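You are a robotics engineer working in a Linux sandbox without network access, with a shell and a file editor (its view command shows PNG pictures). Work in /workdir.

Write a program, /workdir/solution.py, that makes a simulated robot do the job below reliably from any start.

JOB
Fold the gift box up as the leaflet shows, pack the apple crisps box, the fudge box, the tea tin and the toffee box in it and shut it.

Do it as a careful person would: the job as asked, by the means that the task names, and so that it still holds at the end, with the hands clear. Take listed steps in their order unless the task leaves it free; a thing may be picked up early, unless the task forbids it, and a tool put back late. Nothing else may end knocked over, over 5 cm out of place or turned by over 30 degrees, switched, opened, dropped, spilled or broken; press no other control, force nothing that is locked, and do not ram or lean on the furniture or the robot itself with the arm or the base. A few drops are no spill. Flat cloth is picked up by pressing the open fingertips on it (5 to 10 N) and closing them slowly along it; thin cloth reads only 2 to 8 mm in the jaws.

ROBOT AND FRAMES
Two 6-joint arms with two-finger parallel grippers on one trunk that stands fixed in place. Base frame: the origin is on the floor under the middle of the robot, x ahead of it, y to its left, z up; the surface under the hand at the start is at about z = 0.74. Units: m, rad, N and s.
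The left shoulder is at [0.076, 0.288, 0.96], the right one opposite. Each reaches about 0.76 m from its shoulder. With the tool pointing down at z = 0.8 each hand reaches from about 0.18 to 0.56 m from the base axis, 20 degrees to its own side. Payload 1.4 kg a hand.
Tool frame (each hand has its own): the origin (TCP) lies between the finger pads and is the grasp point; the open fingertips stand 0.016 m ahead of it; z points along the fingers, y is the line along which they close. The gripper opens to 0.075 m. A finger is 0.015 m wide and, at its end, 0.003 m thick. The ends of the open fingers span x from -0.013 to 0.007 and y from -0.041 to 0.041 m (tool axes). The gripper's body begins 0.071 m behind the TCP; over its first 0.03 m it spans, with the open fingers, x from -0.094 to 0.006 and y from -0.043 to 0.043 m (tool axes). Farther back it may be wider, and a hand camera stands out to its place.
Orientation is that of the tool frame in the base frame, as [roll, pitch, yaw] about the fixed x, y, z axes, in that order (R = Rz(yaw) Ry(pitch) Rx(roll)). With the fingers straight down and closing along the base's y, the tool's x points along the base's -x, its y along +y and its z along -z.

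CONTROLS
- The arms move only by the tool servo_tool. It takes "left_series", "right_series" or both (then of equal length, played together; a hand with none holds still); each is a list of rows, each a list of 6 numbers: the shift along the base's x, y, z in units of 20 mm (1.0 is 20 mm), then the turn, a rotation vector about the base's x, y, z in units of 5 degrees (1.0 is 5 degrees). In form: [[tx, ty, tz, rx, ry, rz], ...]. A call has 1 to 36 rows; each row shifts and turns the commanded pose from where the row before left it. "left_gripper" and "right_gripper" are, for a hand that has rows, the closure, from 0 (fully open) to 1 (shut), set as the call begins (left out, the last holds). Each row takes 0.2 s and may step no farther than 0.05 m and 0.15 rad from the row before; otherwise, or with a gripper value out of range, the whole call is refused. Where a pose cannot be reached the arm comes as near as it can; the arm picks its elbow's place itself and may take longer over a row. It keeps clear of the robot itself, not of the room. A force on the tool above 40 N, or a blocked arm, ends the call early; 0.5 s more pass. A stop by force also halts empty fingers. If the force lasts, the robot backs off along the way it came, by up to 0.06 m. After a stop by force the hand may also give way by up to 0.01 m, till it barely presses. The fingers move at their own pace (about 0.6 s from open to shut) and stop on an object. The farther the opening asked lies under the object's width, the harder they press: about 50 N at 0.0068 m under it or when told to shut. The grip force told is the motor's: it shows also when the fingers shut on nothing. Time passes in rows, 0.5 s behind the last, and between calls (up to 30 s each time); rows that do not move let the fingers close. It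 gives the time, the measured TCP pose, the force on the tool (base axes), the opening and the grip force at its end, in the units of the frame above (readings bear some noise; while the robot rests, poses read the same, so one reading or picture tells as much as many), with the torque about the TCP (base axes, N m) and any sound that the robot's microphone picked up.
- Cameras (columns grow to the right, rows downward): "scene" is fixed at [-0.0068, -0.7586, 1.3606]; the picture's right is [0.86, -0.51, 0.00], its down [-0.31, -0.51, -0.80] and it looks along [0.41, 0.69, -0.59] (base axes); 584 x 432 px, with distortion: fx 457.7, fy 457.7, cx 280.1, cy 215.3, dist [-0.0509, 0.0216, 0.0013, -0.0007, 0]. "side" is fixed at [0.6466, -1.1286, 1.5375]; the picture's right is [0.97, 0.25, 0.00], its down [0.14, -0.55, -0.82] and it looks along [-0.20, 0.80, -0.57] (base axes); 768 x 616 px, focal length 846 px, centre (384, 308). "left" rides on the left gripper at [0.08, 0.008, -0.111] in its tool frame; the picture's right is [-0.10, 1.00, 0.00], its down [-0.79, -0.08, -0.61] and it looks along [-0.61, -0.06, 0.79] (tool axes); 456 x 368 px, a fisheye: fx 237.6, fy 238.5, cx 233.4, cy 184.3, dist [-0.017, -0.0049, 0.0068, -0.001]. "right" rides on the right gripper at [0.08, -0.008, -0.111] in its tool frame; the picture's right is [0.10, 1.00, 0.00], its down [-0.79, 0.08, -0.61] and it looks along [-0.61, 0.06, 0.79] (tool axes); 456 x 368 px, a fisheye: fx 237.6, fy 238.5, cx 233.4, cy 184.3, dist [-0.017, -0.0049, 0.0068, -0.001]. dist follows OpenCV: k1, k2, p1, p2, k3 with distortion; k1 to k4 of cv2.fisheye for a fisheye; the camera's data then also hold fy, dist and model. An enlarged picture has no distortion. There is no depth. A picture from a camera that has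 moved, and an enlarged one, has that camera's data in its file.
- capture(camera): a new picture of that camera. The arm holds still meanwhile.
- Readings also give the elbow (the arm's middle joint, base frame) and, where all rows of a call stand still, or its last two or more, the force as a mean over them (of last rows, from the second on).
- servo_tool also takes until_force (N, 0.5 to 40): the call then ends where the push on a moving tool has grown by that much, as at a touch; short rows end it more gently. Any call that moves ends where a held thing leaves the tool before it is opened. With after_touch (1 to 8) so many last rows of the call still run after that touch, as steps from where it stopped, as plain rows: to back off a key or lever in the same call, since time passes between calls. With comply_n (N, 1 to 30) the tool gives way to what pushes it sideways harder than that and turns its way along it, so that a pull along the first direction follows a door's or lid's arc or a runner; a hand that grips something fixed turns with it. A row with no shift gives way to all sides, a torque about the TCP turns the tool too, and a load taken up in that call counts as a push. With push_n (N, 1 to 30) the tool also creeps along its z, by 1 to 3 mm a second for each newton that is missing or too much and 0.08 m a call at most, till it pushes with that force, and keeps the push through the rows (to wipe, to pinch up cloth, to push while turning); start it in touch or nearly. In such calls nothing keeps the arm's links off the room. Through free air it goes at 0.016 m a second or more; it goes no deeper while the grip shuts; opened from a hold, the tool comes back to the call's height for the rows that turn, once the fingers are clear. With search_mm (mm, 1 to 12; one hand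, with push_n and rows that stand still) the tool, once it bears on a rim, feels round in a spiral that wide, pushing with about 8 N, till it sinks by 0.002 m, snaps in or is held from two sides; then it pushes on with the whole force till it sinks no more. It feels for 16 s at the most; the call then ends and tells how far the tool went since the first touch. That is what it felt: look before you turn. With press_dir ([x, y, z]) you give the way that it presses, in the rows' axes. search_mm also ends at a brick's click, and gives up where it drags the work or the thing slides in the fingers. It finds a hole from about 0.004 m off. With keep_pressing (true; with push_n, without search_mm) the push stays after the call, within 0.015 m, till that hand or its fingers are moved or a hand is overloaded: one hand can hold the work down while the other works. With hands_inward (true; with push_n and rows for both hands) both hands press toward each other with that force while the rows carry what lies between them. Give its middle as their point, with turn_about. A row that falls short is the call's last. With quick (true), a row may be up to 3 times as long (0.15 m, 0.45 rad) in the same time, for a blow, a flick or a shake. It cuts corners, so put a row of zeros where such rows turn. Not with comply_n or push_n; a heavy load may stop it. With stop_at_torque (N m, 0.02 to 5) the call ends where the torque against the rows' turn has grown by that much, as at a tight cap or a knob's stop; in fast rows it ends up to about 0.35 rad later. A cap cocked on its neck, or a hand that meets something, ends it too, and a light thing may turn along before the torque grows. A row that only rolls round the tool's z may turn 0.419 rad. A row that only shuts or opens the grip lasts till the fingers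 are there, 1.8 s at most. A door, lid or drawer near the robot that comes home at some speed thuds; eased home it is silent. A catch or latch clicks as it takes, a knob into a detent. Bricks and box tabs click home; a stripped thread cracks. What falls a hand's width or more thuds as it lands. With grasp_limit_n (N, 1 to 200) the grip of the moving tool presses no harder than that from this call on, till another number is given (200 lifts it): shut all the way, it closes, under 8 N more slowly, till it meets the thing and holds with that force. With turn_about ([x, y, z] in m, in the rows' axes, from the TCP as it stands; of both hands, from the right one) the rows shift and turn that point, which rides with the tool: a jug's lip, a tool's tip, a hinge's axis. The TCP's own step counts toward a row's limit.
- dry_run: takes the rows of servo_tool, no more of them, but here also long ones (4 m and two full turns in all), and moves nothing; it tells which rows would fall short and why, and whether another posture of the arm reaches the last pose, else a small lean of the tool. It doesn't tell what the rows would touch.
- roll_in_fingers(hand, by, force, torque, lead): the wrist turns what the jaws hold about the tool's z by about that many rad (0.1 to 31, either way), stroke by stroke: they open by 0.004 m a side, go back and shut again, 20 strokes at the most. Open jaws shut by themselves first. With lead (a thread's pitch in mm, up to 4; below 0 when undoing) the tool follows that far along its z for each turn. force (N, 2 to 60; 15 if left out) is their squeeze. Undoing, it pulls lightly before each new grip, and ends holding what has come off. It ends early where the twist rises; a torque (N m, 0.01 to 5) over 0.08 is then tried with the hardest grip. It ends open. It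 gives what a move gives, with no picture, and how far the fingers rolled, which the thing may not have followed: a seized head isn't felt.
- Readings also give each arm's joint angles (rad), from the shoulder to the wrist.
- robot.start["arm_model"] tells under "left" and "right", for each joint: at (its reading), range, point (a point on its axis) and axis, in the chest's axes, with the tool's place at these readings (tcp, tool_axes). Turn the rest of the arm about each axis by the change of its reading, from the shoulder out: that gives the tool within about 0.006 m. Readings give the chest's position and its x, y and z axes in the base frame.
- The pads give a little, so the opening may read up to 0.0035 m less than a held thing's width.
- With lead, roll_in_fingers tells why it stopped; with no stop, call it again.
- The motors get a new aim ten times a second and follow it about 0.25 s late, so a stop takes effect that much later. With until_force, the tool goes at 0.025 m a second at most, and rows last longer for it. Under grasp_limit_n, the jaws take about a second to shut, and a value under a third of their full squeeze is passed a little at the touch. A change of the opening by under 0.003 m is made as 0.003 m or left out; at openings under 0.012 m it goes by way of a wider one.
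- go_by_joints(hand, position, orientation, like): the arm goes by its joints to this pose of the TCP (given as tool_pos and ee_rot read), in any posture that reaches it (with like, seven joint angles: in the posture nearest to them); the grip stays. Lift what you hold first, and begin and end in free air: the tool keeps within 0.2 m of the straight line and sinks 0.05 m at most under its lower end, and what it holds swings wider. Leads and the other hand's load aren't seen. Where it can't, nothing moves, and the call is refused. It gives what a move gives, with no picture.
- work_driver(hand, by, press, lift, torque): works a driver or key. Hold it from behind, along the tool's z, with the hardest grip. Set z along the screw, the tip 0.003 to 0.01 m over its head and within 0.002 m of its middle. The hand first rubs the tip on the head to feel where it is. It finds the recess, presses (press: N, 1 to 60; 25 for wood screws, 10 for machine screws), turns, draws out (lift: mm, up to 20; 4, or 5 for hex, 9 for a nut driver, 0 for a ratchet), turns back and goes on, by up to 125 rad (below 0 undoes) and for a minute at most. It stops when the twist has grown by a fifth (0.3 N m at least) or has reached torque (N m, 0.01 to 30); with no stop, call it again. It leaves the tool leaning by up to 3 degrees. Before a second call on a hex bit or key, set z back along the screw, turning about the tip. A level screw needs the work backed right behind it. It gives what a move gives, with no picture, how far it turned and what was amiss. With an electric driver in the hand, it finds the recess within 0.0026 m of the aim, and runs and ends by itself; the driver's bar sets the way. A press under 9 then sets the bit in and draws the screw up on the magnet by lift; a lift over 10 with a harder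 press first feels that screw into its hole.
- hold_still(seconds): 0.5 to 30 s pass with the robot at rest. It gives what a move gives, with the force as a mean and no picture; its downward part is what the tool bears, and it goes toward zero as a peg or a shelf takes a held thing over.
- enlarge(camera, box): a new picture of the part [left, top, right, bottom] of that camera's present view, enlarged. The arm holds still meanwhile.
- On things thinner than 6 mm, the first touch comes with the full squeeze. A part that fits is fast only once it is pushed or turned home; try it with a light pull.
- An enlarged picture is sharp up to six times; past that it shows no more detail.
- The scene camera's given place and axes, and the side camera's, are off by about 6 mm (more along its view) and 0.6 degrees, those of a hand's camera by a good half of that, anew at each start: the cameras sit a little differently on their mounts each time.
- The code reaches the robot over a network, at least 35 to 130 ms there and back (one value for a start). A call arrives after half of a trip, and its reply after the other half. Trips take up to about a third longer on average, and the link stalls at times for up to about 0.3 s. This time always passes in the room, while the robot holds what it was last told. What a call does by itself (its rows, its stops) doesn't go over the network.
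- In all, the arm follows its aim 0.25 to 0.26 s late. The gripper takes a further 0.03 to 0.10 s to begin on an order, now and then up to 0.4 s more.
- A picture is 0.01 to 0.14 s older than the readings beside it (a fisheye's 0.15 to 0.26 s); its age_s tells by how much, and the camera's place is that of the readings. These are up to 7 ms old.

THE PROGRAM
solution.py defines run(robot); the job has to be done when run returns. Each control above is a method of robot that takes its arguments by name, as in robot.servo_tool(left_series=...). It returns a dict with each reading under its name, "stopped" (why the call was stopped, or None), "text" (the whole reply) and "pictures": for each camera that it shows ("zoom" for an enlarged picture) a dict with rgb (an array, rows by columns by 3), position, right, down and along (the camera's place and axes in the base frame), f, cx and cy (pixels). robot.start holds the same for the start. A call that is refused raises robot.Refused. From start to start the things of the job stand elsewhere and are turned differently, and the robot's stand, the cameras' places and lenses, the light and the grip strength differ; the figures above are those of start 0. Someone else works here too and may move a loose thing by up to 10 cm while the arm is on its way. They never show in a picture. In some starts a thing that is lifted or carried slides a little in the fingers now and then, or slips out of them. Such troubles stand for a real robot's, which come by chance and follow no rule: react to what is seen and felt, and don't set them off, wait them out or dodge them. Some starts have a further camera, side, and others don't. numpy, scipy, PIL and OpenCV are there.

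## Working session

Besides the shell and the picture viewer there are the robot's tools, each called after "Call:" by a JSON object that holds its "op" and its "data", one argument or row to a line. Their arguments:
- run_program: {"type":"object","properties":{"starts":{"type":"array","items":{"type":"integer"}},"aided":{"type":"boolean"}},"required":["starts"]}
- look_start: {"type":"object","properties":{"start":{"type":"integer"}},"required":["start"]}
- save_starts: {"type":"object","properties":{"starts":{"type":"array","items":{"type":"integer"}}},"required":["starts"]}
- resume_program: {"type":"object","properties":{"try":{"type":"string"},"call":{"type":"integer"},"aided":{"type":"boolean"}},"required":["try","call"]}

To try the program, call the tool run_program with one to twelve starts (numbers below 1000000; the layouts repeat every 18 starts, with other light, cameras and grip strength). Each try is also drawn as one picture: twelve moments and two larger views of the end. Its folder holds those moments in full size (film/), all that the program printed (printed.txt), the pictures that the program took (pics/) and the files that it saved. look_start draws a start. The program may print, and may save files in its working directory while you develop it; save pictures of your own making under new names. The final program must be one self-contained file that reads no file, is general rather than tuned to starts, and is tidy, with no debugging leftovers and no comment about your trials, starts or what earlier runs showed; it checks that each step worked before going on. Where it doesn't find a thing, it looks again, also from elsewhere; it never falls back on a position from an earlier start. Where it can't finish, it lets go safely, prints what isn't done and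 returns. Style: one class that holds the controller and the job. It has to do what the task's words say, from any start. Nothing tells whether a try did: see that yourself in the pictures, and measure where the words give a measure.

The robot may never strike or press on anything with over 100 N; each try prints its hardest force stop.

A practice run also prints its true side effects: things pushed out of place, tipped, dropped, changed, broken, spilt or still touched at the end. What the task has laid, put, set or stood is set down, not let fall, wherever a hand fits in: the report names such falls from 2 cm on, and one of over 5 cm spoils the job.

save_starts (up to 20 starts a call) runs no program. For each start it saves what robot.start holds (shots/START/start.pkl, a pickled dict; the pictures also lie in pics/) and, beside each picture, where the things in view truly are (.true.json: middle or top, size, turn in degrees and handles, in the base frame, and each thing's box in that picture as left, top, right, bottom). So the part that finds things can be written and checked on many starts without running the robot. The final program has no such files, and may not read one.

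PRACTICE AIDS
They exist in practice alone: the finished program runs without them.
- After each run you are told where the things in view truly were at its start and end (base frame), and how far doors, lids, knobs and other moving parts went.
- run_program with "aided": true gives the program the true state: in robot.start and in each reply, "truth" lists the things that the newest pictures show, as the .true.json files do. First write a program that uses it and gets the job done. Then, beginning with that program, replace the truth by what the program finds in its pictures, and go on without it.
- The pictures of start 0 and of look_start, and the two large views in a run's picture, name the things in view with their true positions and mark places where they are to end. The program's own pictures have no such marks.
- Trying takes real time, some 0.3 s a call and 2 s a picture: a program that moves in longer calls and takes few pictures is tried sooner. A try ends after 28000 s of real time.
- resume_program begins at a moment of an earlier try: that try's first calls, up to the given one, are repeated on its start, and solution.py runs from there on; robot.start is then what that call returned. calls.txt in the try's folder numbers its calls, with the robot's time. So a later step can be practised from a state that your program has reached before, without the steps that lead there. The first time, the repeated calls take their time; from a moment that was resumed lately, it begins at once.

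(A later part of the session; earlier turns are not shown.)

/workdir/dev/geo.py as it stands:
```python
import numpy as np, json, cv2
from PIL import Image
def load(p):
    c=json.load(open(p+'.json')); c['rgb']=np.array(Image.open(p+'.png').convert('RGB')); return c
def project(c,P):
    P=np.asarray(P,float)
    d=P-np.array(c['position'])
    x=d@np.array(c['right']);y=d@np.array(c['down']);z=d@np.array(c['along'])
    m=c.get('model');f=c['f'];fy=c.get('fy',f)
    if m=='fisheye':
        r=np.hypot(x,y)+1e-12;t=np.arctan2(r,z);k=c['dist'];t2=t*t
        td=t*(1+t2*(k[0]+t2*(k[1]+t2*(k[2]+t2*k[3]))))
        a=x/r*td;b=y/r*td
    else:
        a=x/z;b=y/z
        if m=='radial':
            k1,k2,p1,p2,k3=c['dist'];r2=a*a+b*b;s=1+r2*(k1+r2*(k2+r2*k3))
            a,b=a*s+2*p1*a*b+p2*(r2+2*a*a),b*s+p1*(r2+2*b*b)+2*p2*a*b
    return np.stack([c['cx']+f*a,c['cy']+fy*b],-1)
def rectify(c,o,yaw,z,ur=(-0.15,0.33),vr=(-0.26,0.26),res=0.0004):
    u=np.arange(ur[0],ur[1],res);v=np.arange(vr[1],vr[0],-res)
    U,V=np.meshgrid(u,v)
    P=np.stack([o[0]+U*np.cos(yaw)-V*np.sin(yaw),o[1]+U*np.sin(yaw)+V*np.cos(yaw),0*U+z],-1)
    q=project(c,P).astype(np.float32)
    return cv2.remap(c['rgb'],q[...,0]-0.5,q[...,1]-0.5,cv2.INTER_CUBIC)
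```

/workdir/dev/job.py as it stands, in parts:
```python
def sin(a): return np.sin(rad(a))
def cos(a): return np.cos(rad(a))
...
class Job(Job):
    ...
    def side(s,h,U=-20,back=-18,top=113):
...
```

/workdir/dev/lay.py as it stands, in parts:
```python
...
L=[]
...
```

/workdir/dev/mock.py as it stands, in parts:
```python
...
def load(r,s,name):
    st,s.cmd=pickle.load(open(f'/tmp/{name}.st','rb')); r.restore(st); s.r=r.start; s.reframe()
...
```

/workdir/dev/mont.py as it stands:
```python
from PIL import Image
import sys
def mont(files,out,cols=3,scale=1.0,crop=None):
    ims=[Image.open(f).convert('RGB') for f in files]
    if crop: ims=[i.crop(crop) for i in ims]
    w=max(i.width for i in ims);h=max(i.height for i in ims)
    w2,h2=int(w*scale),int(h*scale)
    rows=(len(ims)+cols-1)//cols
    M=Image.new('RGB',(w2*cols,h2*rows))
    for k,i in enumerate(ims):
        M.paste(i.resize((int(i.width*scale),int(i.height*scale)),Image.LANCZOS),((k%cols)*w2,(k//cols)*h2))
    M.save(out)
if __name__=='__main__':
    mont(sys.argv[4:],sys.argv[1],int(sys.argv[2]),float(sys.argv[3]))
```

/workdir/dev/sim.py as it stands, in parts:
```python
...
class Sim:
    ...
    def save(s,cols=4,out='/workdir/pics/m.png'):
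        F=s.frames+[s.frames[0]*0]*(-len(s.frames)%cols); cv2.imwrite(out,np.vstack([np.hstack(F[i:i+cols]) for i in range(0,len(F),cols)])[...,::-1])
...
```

```bash
cd /workdir; for r in 025 029 031 032 033 040 057 059 071 077 078; do echo "== $r"; awk '/^def run/{f=1} f' runs/${r}_start0/solution.py | cut -c1-420; done; cat dev/cal0.py | cut -c1-260; cat dev/cal2.py | cut -c1-260
```

```text
== 025
def run(robot,cal=CAL0):
    s=Job(robot,cal); s.resume(.385,-.098,7.8); h='right'
    s.pry(h,[-123.5,-45],[-1,0,0],90,42,20,span=67); s.reframe()
    P,R,far=s.pry(h,[-123.5,-45],[-1,0,0],90,0,20,span=65)
    for w in(60,50,40,28,16,4):
        s.play({h:[s.push(h,P,R(-2),[0,0,-8],far(w))]*2},{h:1-(w-8)/75 if w>8 else 1},grasp_limit_n=45); print('open',s.r[h+'_opening'],s.r[h+'_grip_force']); s.look('close',P,0.2)
        if s.r[h+'_opening']*1000>w+3: break
    s.dump()
== 029
def run(robot,cal=CAL0):
    s=Job(robot,cal); s.resume(.389,-.097,6.4); s.tell('B','right'); s.tell('A','left')
    H=([22,22,4],tilt(-60,12,28)); print(s.dry({'left':s.sweep('left',s.cmd['left'],s.pose(H[0]+90*UP,H[1]))[-30:]+s.line(s.pose(H[0]+90*UP,H[1]),s.pose(*H))})[:400])
    s.hold('left',*H,F=(-3,0,-22)); s.tell('A','left'); s.reframe(); s.dump(); s.overfold('right',-42); s.dump()
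== 031
def run(robot,cal=CAL0):
    s=Job(robot,cal); s.resume(.389,-.102,15); s.away('left')
    s.unhold('right',[5,-55,4],tilt(0,back=-8,side=-22)); s.drag(.372,-.02,-2); s.away('left'); s.reframe(); s.look('dragged'); s.dump()
    H=([0,-50,4],tilt(0,back=-14,side=-16)); s.hold('right',*H); s.reframe(); s.dump()
    s.hold_wall('left',29,15,92,8,N=30,e=4); s.tell('held','left'); s.unhold('right',*H); s.away('right'); s.look('held'); s.reframe(); s.dump()
== 032
def run(robot,cal=CAL0):
    s=Job(robot,cal); s.resume(.382,-.044,8); H=([0,-50,4],tilt(0,back=-14,side=-16))
    s.stand_wall('left',29,77); s.unhold('right',*H); s.away('right'); s.look('held'); s.reframe(); s.dump()
== 033
def run(robot,cal=CAL0):
    s=Job(robot,cal); s.resume(.378,-.045,10); s.held={'left':(63,-36)}
    s.take_ear('right',63,-11); s.look('taken'); s.leave_ear('left'); s.away('left'); s.look('left'); s.swing('right',95,14); s.tell('held','right'); s.look('held'); s.reframe(); s.dump()
    s.lift_side('left'); s.reframe(); s.dump()
    if s.T['left outer wall']['now']>12: s.roll('left')
    s.dump()
== 040
def run(robot,cal=CAL0):
    s=Job(robot,cal); s.resume(.379,-.045,9); s.held={'right':(86,-40)}
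    s.raise_side('left'); s.reframe(); s.dump(); s.take_ear('left',84,-33); s.swing('left',84,10); s.leave_ear('right'); s.look('swapped'); s.reframe(); s.dump()
    s.raise_side('right'); s.reframe(); s.dump(); s.swing('left',92,8); s.look('92'); s.clamp('right'); s.leave_ear('left'); s.reframe(); s.dump()
    s.roll('left'); s.dump(); s.via('left',[s.pose(s.tip('left'),tilt(0,-20))]*2); s.grip('left',0.6); s.look('open'); s.dump()
== 057
def run(robot,cal=CAL0):
    s=Job(robot,cal); s.resume(.379,-.044,9); E=lambda:print([s.T[k]['centre'] for k in('right back ear','right front ear')])
    s.tuck_ear('left',55); s.reframe(); s.dump(); s.press_ears('left'); E(); s.clamp('right'); s.leave_ears('left'); s.look('alone'); E(); s.reframe(); s.dump()
    if max(s.T[k]['centre'][2] for k in('right back ear','right front ear'))>0.7725: return
    s.roll('left'); s.dump(); s.home('left'); s.dump()
== 059
def run(robot,cal=CAL0):
    s=Job(robot,cal); s.resume(.383,-.046,8); s.held={}; E=lambda:print([s.T[k]['centre'] for k in('right back ear','right front ear')])
    s.take_ear('left',91,-34,ear=89); s.swing('left',89,5); s.look('taken'); s.via('right',[s.pose(s.tip('right'),tilt(0,back=-30))]*2); s.clamp('right'); s.seat_front('left',82); s.look('alone'); E(); s.reframe(); s.angles('walls'); s.dump()
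    s.roll('left'); s.dump()
== 071
def run(robot,cal=CAL0):
    s=Job(robot,cal); s.resume(.385,-.054,4.7); h='left'; g=1; L=lambda t:(s.look(t,(0,90*g,40),0.25),print('   op',s.r[h+'_opening'],s.r[h+'_grip_force'],s.tip(h)))
    palm=np.array([6,0,-67.]); R=tilt(0,back=-47); P=np.array([28,99.5*g,24.])
    s.via(h,[s.pose(P,R)]*2); s.grip(h,1,n=6,grasp_limit_n=6); L('light')
    Q=P+R@(palm-MID)
    for f,z in((4,69),(9,68),(14,67),(19,66),(23,66)):
        s.via(h,[s.push(h,[Q[0],Q[1],z],R,[1,0,-f],palm)]*3); s.tell('palm',h,palm); L(f)
        if 'click' in s.r['text']: break
    s.via(h,[s.pose(P,R)]*3); L('up'); s.grip(h,0.6); L('open'); s.dump()
== 077
def run(robot,cal=CAL0):
    s=Job(robot,cal); s.resume(.384,-.046,8); s.anchor={}; s.follow('left'); s.raise_in_grip('right'); s.dump(); s.funnel('right'); s.dump(); s.latch('right'); s.dump()
== 078
def run(robot,cal=CAL0):
    s=Job(robot,cal); s.resume(.383,-.047,7); s.anchor={}; s.follow('left'); s.funnel('right'); s.dump(); s.latch('right'); s.dump()
import sys,pickle; sys.path.insert(0,'/workdir/dev')
from lib import *
from geo import project
from scipy.optimize import least_squares
from scipy.ndimage import map_coordinates
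from PIL import Image
half=[(-123.5,10),(-123.5,100),(-121.5,100.5),(-120,133),(-105.5,156.5),(-68,156.5),(-65,153),(-62.5,156),(-62.5,166.3),(-58,166.5),(-55.7,233.5),(-44,233.5),(-42,237),(-22,237),(-20,233.5),(20,233.5),(22,237),(42,237),(44,233.5),(55.7,233.5),(58,166.5),(62.5,
OUT=np.array(half+[(u,-v) for u,v in half[::-1][1:]])/1000
def samples(poly,step=0.004):
    P=[];D=[]
    for a,b in zip(poly[:-1],poly[1:]):
        L=np.linalg.norm(b-a)
        if L<0.012: continue
        for t in np.arange(0.003,L-0.002,step): P.append(a+(b-a)*t/L);D.append((b-a)/L)
    return np.array(P),np.array(D)
SP,SD=samples(OUT)
def toworld(p,o,yaw,z): return np.c_[o[0]+p[:,0]*np.cos(yaw)-p[:,1]*np.sin(yaw),o[1]+p[:,0]*np.sin(yaw)+p[:,1]*np.cos(yaw),np.zeros(len(p))+z]
def moved(c,x):
    R=Rot.from_rotvec(x[3:]).as_matrix(); d=dict(c)
    d['position']=c['position']+x[:3]
    for k in('right','down','along'): d[k]=R@c[k]
    return d
def brown(rgb):
    f=cv2.GaussianBlur(rgb.astype(np.float32),(0,0),0.7)+8
    return np.log(f[...,0]/f[...,2]),f.mean(2)
def fit(c,o,yaw):
    B,G=brown(c['rgb']); x=np.zeros(6)
    N=np.c_[-SD[:,1],SD[:,0]]
    for rng in (22,12,6,3,3):
        cc=moved(c,x)
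        n3=toworld(N,(0,0),yaw,0); P=toworld(SP,o,yaw,0.743)
        P[:,2]=np.where(np.einsum('ij,ij->i',cc['position']-P,n3)>0,0.740,0.743)
        q=project(cc,P); t=project(cc,P+toworld(SD,(0,0),yaw,0)*0.001)-q; t/=np.linalg.norm(t,axis=1)[:,None]
        n=np.c_[-t[:,1],t[:,0]]; n*=np.sign(np.einsum('ij,ij->i',project(cc,P+n3*0.001)-q,n))[:,None]
        s=np.arange(-rng-2,rng+2.01,0.5); X=q[:,None]+n[:,None]*s[None,:,None]
        b=map_coordinates(B,[X[...,1]-.5,X[...,0]-.5],order=1,cval=np.nan); g=map_coordinates(G,[X[...,1]-.5,X[...,0]-.5],order=1,cval=np.nan)
        sc=(b[:,:-8]-b[:,8:])*0.3+(b[:,2:-6]-b[:,6:-2]); sc[~(g[:,8:]>75)]=0; sc=np.nan_to_num(sc)
        k=sc.argmax(1); ok=(sc.max(1)>0.2)&(k>0)&(k<sc.shape[1]-1)&(np.hypot(q[:,0]-c['cx'],q[:,1]-c['cy'])<235)
        i=np.arange(len(k)); k=np.clip(k,1,sc.shape[1]-2); a0,a1,a2=sc[i,k-1],sc[i,k],sc[i,k+1]
        off=s[4:-4][k]+0.25*(a0-a2)/(a0-2*a1+a2-1e-9)
        tg=(q+n*off[:,None])[ok]; P=P[ok]; n=n[ok]
        f=lambda x:np.r_[np.einsum('ij,ij->i',project(moved(c,x),P)-tg,n),x[:3]/0.03,x[3:]/0.1]
        r=least_squares(f,x,loss='cauchy',f_scale=max(0.5,rng/6)); x=r.x
    e=r.fun[:-6]
    return x,np.median(np.abs(e)),len(e),(P,tg,n,e)
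if __name__=='__main__':
    D=pickle.load(open(sys.argv[1],'rb')); o=(float(sys.argv[2]),float(sys.argv[3])); yaw=rad(float(sys.argv[4])); ims=[]
    for d in D:
        c=d['pic']; x,e,n,obs=fit(c,o,yaw); h=d['h']; p=np.array(d['r'][h+'_tool_pos'])
        R=Rot.from_rotvec(x[3:]).as_matrix(); dp=c['position']+x[:3]+R@(p-c['position'])-p
        d['x']=x; d['obs']=obs; d['e']=e; d['n']=n
        print(h[0],np.round(dp*1000,1),np.round(deg(x[3:]),1),round(e,2),n,'sag',np.round((p-d['cmd'][0])*1000,1))
        im=c['rgb'].copy()
        for cc,col in((c,(255,0,0)),(moved(c,x),(0,255,0))):
            for q in project(cc,toworld(SP,o,yaw,0.743)): cv2.circle(im,(int(q[0]),int(q[1])),0,col,-1)
        ims.append(im)
    pickle.dump(D,open(sys.argv[1].replace('cal.pkl','fit.pkl'),'wb'))
    Image.fromarray(np.vstack([np.hstack(ims[i:i+3]) for i in(0,3,24)])).save('/workdir/pics/m.png')
import sys,pickle; sys.path.insert(0,'/workdir/dev')
from lib import *
from scipy.optimize import least_squares
D=pickle.load(open(sys.argv[1],'rb'))
exec(open('/workdir/dev/cal1.py').read().split("D=pickle")[1].split('\n',1)[1].split("for h in(")[0])
Y=[0,1,0]
def fk(A,q,P):
    E=lambda k:Rot.from_rotvec(P[k]).as_matrix()
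    R=E('r0');p=A.base+P['t0']
    R=R@rot(UP,q[0])@E('r1');p=p+R@([0.02,0,0]+P['t1'])
    R=R@rot(Y,q[1])@E('r2');p=p+R@([0,0,A.L1]+P['t2'])
    R=R@rot(Y,q[2])@E('r3');p=p+R@([0,0,A.L2]+P['t3'])
    R=R@rot(Y,q[3])@E('r4');p=p+R@([0,0,A.L3]+P['t4'])
    R=R@rot([1,0,0],q[4])@E('r5');p=p+R@P['t5']
    R=R@rot(UP,q[5]);return p-R@A.W,R
for h in('right','left'):
    A=Arm(h); S=[]
    for d in D:
        if d['h']!=h or d['e']>0.4: continue
        p=np.array(d['r'][h+'_tool_pos']);R=Rot.from_euler('xyz',d['r'][h+'_ee_rot']).as_matrix();c=d['pic']
        C=np.stack([c['right'],c['down'],c['along']],1); q=A.ik(p,R)[0]
        S.append((q,torque(A,q),R.T@(c['position']-p),R.T@C,c['position']+d['x'][:3],Rot.from_rotvec(d['x'][3:]).as_matrix()@C))
    names=dict(off=6,cam=6,comp=6,**{a+str(i):3 for a in 'tr' for i in range(6)})
    def run(use,show=False):
        def un(x):
            P={};i=0
            for k,n in names.items():
                if k in use: P[k]=x[i:i+n];i+=n
                else: P[k]=np.zeros(n)
            return P
        def f(x):
            P=un(x);out=[]
            for q,t,cp,cR,tp,tR in S:
                p,R=fk(A,q+P['off']+P['comp']*t*0.2,P)
                M=R@Rot.from_rotvec(P['cam'][3:]).as_matrix()@cR; pc=p+R@(cp+P['cam'][:3]); rv=rvec(M@tR.T)
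                out.append(np.r_[(pc-tp+np.cross(rv,tR[:,2]*0.15))*1000,deg(rv)*4])
            return np.r_[np.ravel(out),x/0.05]
        r=least_squares(f,np.zeros(sum(names[k] for k in use)),max_nfev=8);e=r.fun[:len(S)*6].reshape(-1,6)/[1,1,1,4,4,4]
        print(use[2:],'rms',np.round(np.sqrt((e**2).mean(0)),2))
        for k,v in un(r.x).items():
            if k in use and (show or k[0]=='t'): print('    ',k,np.round(np.r_[v[:3]*1000,deg(v[3:])] if k[0] in 'tc' and k!='comp' else deg(v),2))
    for i in range(6): run(['off','cam','r0','t%d'%i])
    run(['off','cam','comp','r0','t0','t1','t2','t3','t4'],True)
```

```bash
cd /workdir; cat dev/lay.py | cut -c1-300; cat dev/geo.py | cut -c1-200; grep -n "^half" dev/cal0.py; python3 dev/lay.py; ls -t pics | head -3
```

```text
import json,glob,numpy as np
L=[]
for k in range(18):
    T={}
    for f in sorted(glob.glob(f'/workdir/shots/{k}/pics/*.true.json')):
        for t in json.load(open(f))['things']: T[t['name']]=t
    b=T['gift box']; L.append(((*b['centre'][:2],(b['yaw']+90+180)%360-180),[(*T[n]['centre'][:2],T[n]['yaw']) for n in('apple crisps box','fudge box','tea tin','toffee box')]))
if __name__=='__main__':
    import cv2; from cal0 import OUT,toworld
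    ims=[]
    for k,(b,it) in enumerate(L):
        im=np.full((230,270,3),255,np.uint8); px=lambda p:np.int32(np.c_[135-p[:,1]*190,205-p[:,0]*220*190/220])
        cv2.polylines(im,[px(np.array([[0,-.43],[.168,-.43],[.168,.43],[0,.43]]))],0,(0,0,0))
        cv2.fillPoly(im,[px(toworld(OUT,b,np.radians(b[2]),0))],(120,170,210)); cv2.polylines(im,[px(toworld(OUT,(.4,0),0,0))],1,(0,0,255))
        cv2.polylines(im,[px(toworld(np.array([[.32,-.21],[.32,.21],[.5,.21],[.5,-.21]]),b,np.radians(b[2]),0))],1,(128,128,128))
        for p,c in zip(it,[(0,128,0),(180,130,250),(200,80,0),(0,140,255)]): cv2.fillPoly(im,[px(toworld(np.array([[1,1],[1,-1],[-1,-1],[-1,1]])*[.034,.022],p,np.radians(p[2]),0))],c)
        for y in(.3,-.3): cv2.ellipse(im,tuple(px(np.array([[.06,y]]))[0].tolist()),(int(.53*190),)*2,0,180,360,(200,200,200))
        cv2.putText(im,f'{k}: {b[0]:.2f} {b[1]:.2f} {b[2]:.0f}',(3,225),0,.45,(0,0,0)); ims.append(im)
    cv2.imwrite('/workdir/pics/m.png',np.vstack([np.hstack(ims[i:i+6]) for i in(0,6,12)]))
import numpy as np, json, cv2
from PIL import Image
def load(p):
    c=json.load(open(p+'.json')); c['rgb']=np.array(Image.open(p+'.png').convert('RGB')); return c
def project(c,P):
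    P=np.asarray(P,float)
    d=P-np.array(c['position'])
    x=d@np.array(c['right']);y=d@np.array(c['down']);z=d@np.array(c['along'])
    m=c.get('model');f=c['f'];fy=c.get('fy',f)
    if m=='fisheye':
        r=np.hypot(x,y)+1e-12;t=np.arctan2(r,z);k=c['dist'];t2=t*t
        td=t*(1+t2*(k[0]+t2*(k[1]+t2*(k[2]+t2*k[3]))))
        a=x/r*td;b=y/r*td
    else:
        a=x/z;b=y/z
        if m=='radial':
            k1,k2,p1,p2,k3=c['dist'];r2=a*a+b*b;s=1+r2*(k1+r2*(k2+r2*k3))
            a,b=a*s+2*p1*a*b+p2*(r2+2*a*a),b*s+p1*(r2+2*b*b)+2*p2*a*b
    return np.stack([c['cx']+f*a,c['cy']+fy*b],-1)
def rectify(c,o,yaw,z,ur=(-0.15,0.33),vr=(-0.26,0.26),res=0.0004):
    u=np.arange(ur[0],ur[1],res);v=np.arange(vr[1],vr[0],-res)
    U,V=np.meshgrid(u,v)
    P=np.stack([o[0]+U*np.cos(yaw)-V*np.sin(yaw),o[1]+U*np.sin(yaw)+V*np.cos(yaw),0*U+z],-1)
    q=project(c,P).astype(np.float32)
    return cv2.remap(c['rgb'],q[...,0]-0.5,q[...,1]-0.5,cv2.INTER_CUBIC)
7:half=[(-123.5,10),(-123.5,100),(-121.5,100.5),(-120,133),(-105.5,156.5),(-68,156.5),(-65,153),(-62.5,156),(-62.5,166.3),(-58,166.5),(-55.7,233.5),(-44,233.5),(-42,237),(-22,237),(-20,233.5),(20,233.5),(22,237),(42,237),(44,233.5),(55.7,233.5),(58,166.5),(62.5,166.3),(62.5,156),(65,153),(68,156.5),(105.5,156.5),(120,133),(121.5,100.5),(124.7,100),(125,92.5),(127,92.5),(130,104),(138,118),(155,133),(178,146),(218,146),(235.5,92.5),(243,92.5),(244,87),(280,87),(294,81),(300,67),(300,0)]
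m.png
m2.png
rect0.png
```

View /workdir/pics/m.png

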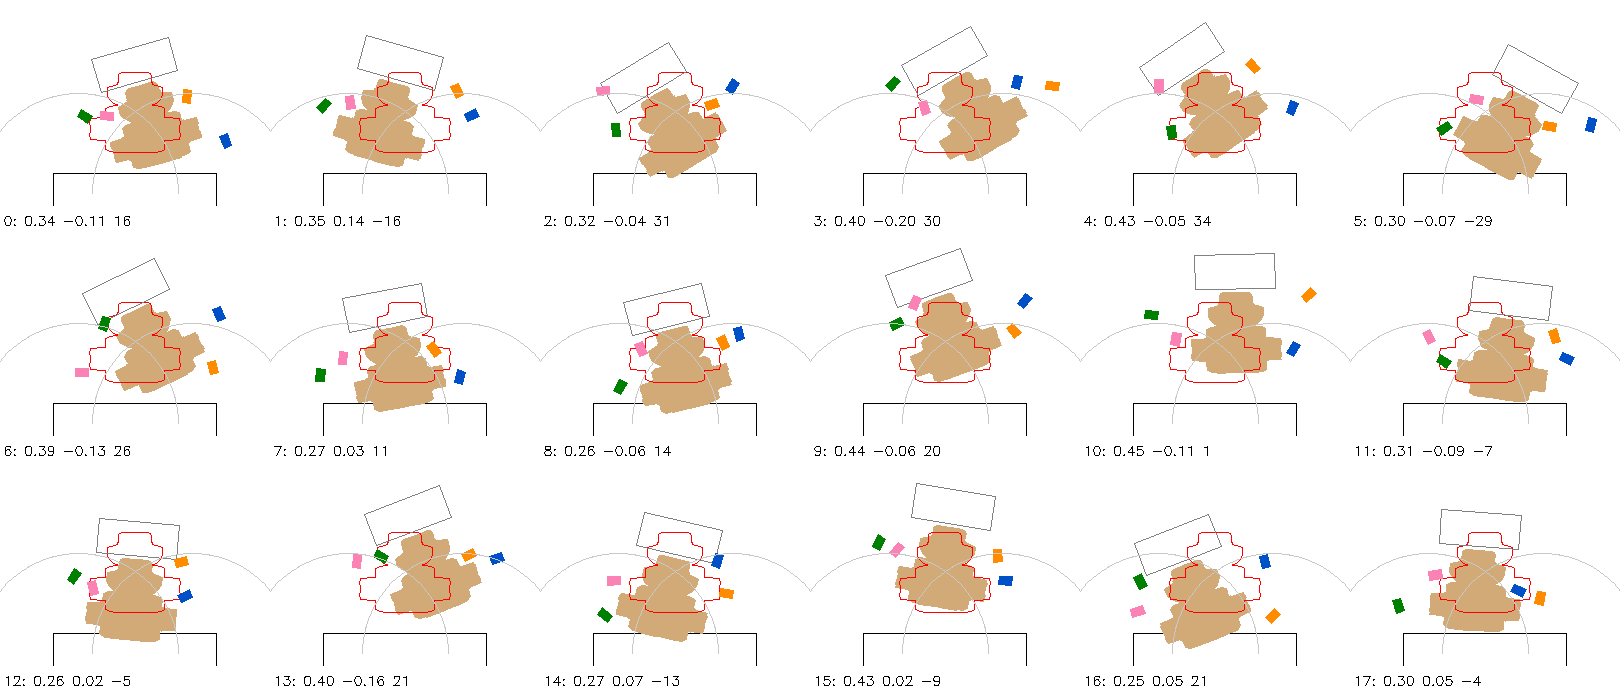

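```bash
cd /workdir; python3 dev/mont.py /tmp/m.png 4 0.66 $(for k in 0 1 2 3 5 7 8 10 12 13 15 17; do ls shots/$k/pics/*scene.png; done)
```

```text
(no output)
```

View /tmp/m.png

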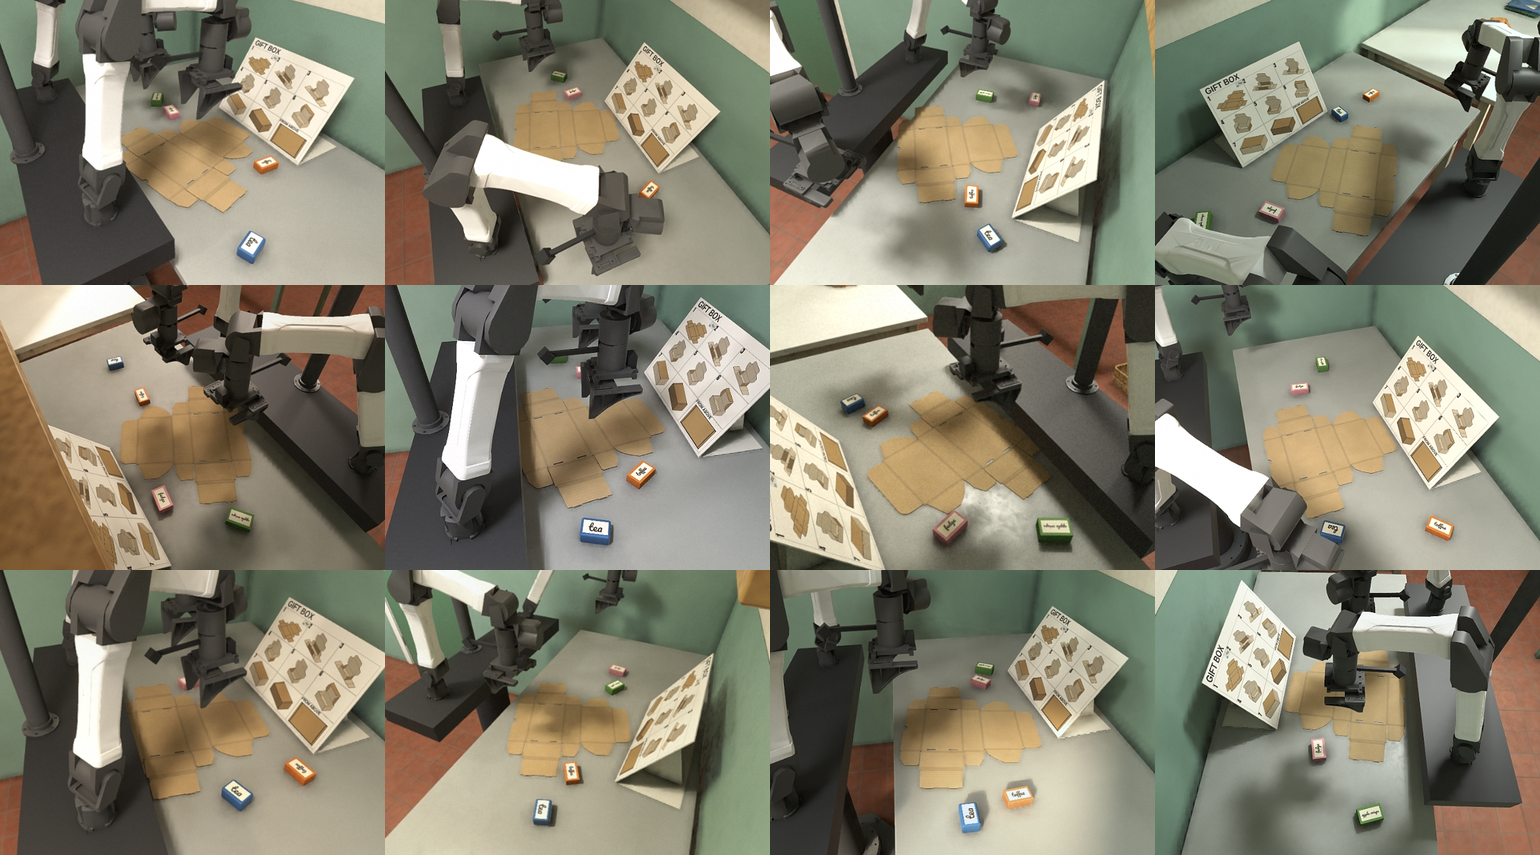

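```bash
cd /workdir; cat runs/*/printed.txt | grep -hE "^STOP|^TEXT" | sed -E 's/[0-9]+\.?[0-9]*/N/g' | cut -c1-170 | sort | uniq -c | sort -rn | head -22
cat > /tmp/v.py <<'E'
import sys,pickle,json,glob; sys.path.insert(0,'/workdir/dev')
from lay import L; from geo import *
np.set_printoptions(precision=2,suppress=True,linewidth=200)
for k,(b,it) in enumerate(L):
    c,s=np.cos(np.radians(b[2])),np.sin(np.radians(b[2])); o=''
    for i,p in enumerate(it):
        d=np.array(p[:2])-b[:2]; r=np.array(p[:2])-[.06,.3 if i<2 else -.3]; o+=' | %.2f %5.2f r%.2f %3d'%(c*d[0]+s*d[1],-s*d[0]+c*d[1],np.hypot(*r),(p[2]-np.degrees(np.arctan2(r[1],r[0]))+90)%180-90)
    print(k,o)
ims=[]
for k in(0,1,2,3,4,5,9,10,12,13,15,16):
    f=glob.glob(f'/workdir/shots/{k}/pics/*side.png') or glob.glob(f'/workdir/shots/{k}/pics/*scene.png'); b=L[k][0]
    im=rectify(load(f[0][:-4]),b,np.radians(b[2]),0.74,(-.3,.7),(-.8,.8),.004); im[::50,::5]=255; im[::5,25::50]=255; ims.append(im)
Image.fromarray(np.vstack([np.hstack(ims[:6]),np.hstack(ims[6:])])).save('/tmp/m.png')
S=pickle.load(open('/workdir/shots/3/start.pkl','rb')); print(S.keys(),{k:v for k,v in S['pictures']['left'].items() if k!='rgb'},S['pictures']['scene']['model'])
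E
python3 /tmp/v.py
```

```text
     29 TEXT N ['stops so far: N, the hardest at N N']
     19 TEXT N ['stops so far: N']
     16 TEXT N ['left hand out of reach, approached as far as the arm can: row N (row N: the arm would meet the other arm; short by N m and N rad)']
     11 TEXT N ['right hand out of reach, approached as far as the arm can: row N (row N: joint N at its end (N is at the shoulder); short by N m and N rad)']
     11 TEXT N ['hardest press of base, trunk or arm so far: N N', 'stops so far: N']
      8 TEXT N ['right hand out of reach, approached as far as the arm can: row N (row N: the arm would meet the other arm; short by N m and N rad)']
      6 TEXT N ['the left forearm leant on something, up to N N']
      6 TEXT N ["right hand out of reach, approached as far as the arm can: row N (row N: the arm would meet the robot's body; short by N m and N rad)"]
      5 TEXT N ['the right forearm leant on something, up to N N']
      3 TEXT N ['the left forearm leant on something, up to N N', 'hardest press of base, trunk or arm so far: N N', 'stops so far: N']
      3 TEXT N ["right hand out of reach, approached as far as the arm can: row N (row N: the arm would meet the robot's body; short by N m and N rad)", 'stops so far: N, the har
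      3 STOP N stopped in row N (left hand): the arm was blocked; the commanded pose is now the measured one
      2 TEXT N ['stops so far: N, the hardest at N N', 'stopped in row N (right hand): the force on the tool passed its limit at N N (the readings are from after the stop); the c
      2 TEXT N ['stopped in row N (right hand): the held thing left the tool; the commanded pose is now the measured one']
      2 TEXT N ['stopped in row N (left hand): the held thing left the tool; the commanded pose is now the measured one']
      2 TEXT N ['left hand out of reach, approached as far as the arm can: row N (row N: joint N at its end (N is at the shoulder); short by N m and N rad)']
      2 TEXT N ['heard: click, click']
      2 STOP N stopped in row N (right hand): the held thing left the tool; the commanded pose is now the measured one
      2 STOP N stopped in row N (right hand): the force on the tool passed its limit at N N (the readings are from after the stop); the commanded pose is now the measured one
      2 STOP N stopped in row N (left hand): the held thing left the tool; the commanded pose is now the measured one
      2 STOP N stopped in row N (left hand): the arm was blocked (hand on something outside); the commanded pose is now the measured one
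      1 TEXT N ['the left forearm leant on something, up to N N', 'stops so far: N', 'stopped in row N (left hand): the arm was blocked; the commanded pose is now the measured on
0  | 0.22  0.33 r0.41  61 | 0.19  0.21 r0.44 -74 | -0.10 -0.35 r0.33  54 | 0.18 -0.22 r0.51  -6
1  | 0.08  0.32 r0.48 -58 | 0.14  0.20 r0.48   7 | 0.25 -0.44 r0.42 -55 | 0.35 -0.33 r0.54  21
2  | 0.25  0.26 r0.34   3 | 0.46  0.22 r0.54  86 | 0.13 -0.38 r0.56 -34 | 0.10 -0.24 r0.48 -82
3  | 0.44  0.29 r0.58 -39 | 0.25  0.21 r0.49  41 | 0.12 -0.27 r0.59  -3 | 0.01 -0.43 r0.63 -69
4  | 0.12  0.26 r0.33  20 | 0.36  0.18 r0.57   0 | -0.13 -0.34 r0.46  -7 | 0.17 -0.29 r0.68  35
5  | -0.05  0.29 r0.35 -39 | 0.17  0.22 r0.56 -71 | 0.34 -0.37 r0.44  22 | 0.23 -0.19 r0.36  86
6  | 0.31  0.17 r0.54  -3 | 0.13  0.39 r0.27 -84 | 0.09 -0.39 r0.59  35 | -0.15 -0.24 r0.32  34
7  | 0.13  0.40 r0.29 -34 | 0.19  0.27 r0.34  -8 | -0.02 -0.32 r0.25 -19 | 0.14 -0.21 r0.42  16
8  | 0.07  0.34 r0.19 -24 | 0.24  0.18 r0.41  38 | 0.19 -0.34 r0.47  20 | 0.17 -0.25 r0.43  20
9  | 0.24  0.24 r0.53 -58 | 0.31  0.12 r0.65  -7 | 0.12 -0.43 r0.66 -28 | -0.00 -0.32 r0.49  47
10  | 0.19  0.45 r0.57  80 | 0.06  0.32 r0.45   3 | -0.00 -0.30 r0.41 -16 | 0.28 -0.38 r0.70 -30
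11  | 0.04  0.31 r0.34  69 | 0.16  0.40 r0.46  30 | 0.13 -0.33 r0.37  85 | 0.24 -0.25 r0.46  24
12  | 0.18  0.32 r0.41 -39 | 0.13  0.21 r0.35  25 | 0.13 -0.27 r0.30 -71 | 0.31 -0.24 r0.48 -82
13  | 0.26  0.21 r0.54  78 | 0.28  0.34 r0.49   1 | 0.03 -0.36 r0.53 -49 | 0.10 -0.23 r0.52 -53
14  | -0.08  0.29 r0.21  30 | 0.11  0.28 r0.38  88 | 0.34 -0.22 r0.49 -26 | 0.18 -0.31 r0.32  75
15  | 0.16  0.36 r0.59 -33 | 0.14  0.26 r0.55 -36 | 0.07 -0.33 r0.38 -89 | 0.19 -0.27 r0.52   0
16  | 0.30  0.25 r0.39  15 | 0.16  0.32 r0.25  80 | 0.16 -0.40 r0.49   8 | -0.12 -0.34 r0.20 -41
17  | -0.02  0.40 r0.30 -15 | 0.15  0.22 r0.42 -75 | 0.10 -0.22 r0.35  44 | 0.07 -0.34 r0.29 -13
dict_keys(['stopped', 'text', 'clock', 'left_tool_pos', 'left_ee_rot', 'left_wrist_force', 'left_torque', 'left_opening', 'left_grip_force', 'left_joint angles', 'left_elbow', 'right_tool_pos', 'right_ee_rot', 'right_wrist_force', 'right_torque', 'right_opening', 'right_grip_force', 'right_joint angles', 'right_elbow', 'chest position', 'chest axes', 'pictures', 'arm_model']) {'position': array([0.22, 0.4 , 1.06]), 'right': array([0.1 , 1.  , 0.01]), 'down': array([ 0.79, -0.08,  0.61]), 'along': array([ 0.61, -0.05, -0.79]), 'f': 237.6, 'cx': 233.4, 'cy': 184.3, 'fy': 238.5, 'dist': array([-0.02, -0.  ,  0.01, -0.  ]), 'model': 'fisheye', 'age_s': 0.208} radial
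```

View /tmp/m.png

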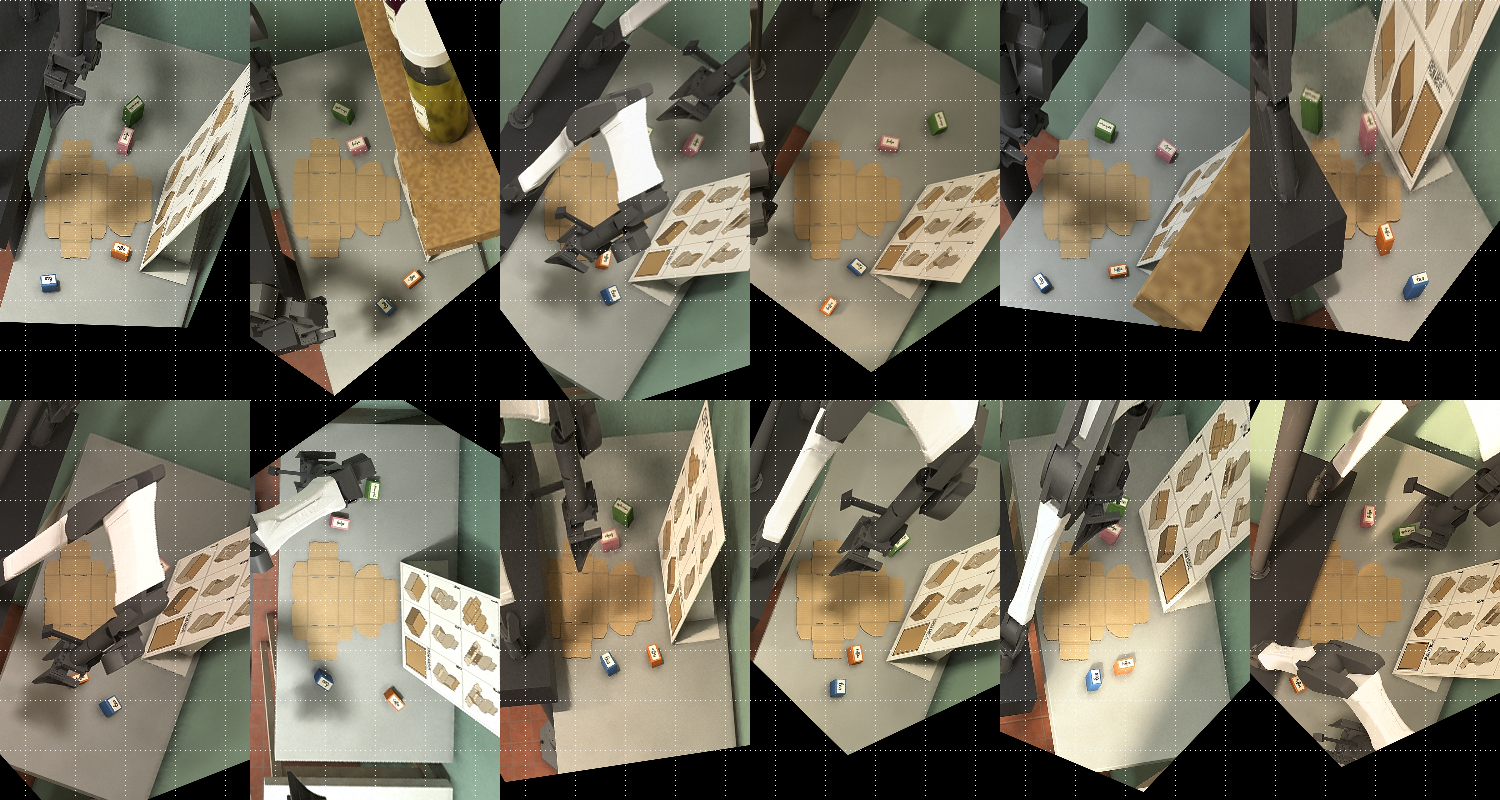

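```bash
cd /workdir; cat > /tmp/v.py <<'E'
import sys,pickle,json,glob; sys.path.insert(0,'/workdir/dev')
from lay import L; from geo import *
ims=[]
for k in range(18):
    f=glob.glob(f'/workdir/shots/{k}/pics/*side.png') or glob.glob(f'/workdir/shots/{k}/pics/*scene.png'); b=L[k][0]
    im=rectify(load(f[0][:-4]),(0,0),0,0.74,(0.1,.95),(-.7,.7),.005); im[20::40,::4]=255; im[::4,20::40]=255; cv2.putText(im,str(k),(3,15),0,.5,(255,255,0),2); ims.append(im)
Image.fromarray(np.vstack([np.hstack(ims[:9]),np.hstack(ims[9:])])).save('/tmp/m.png')
E
python3 /tmp/v.py
```

```text
(no output)
```

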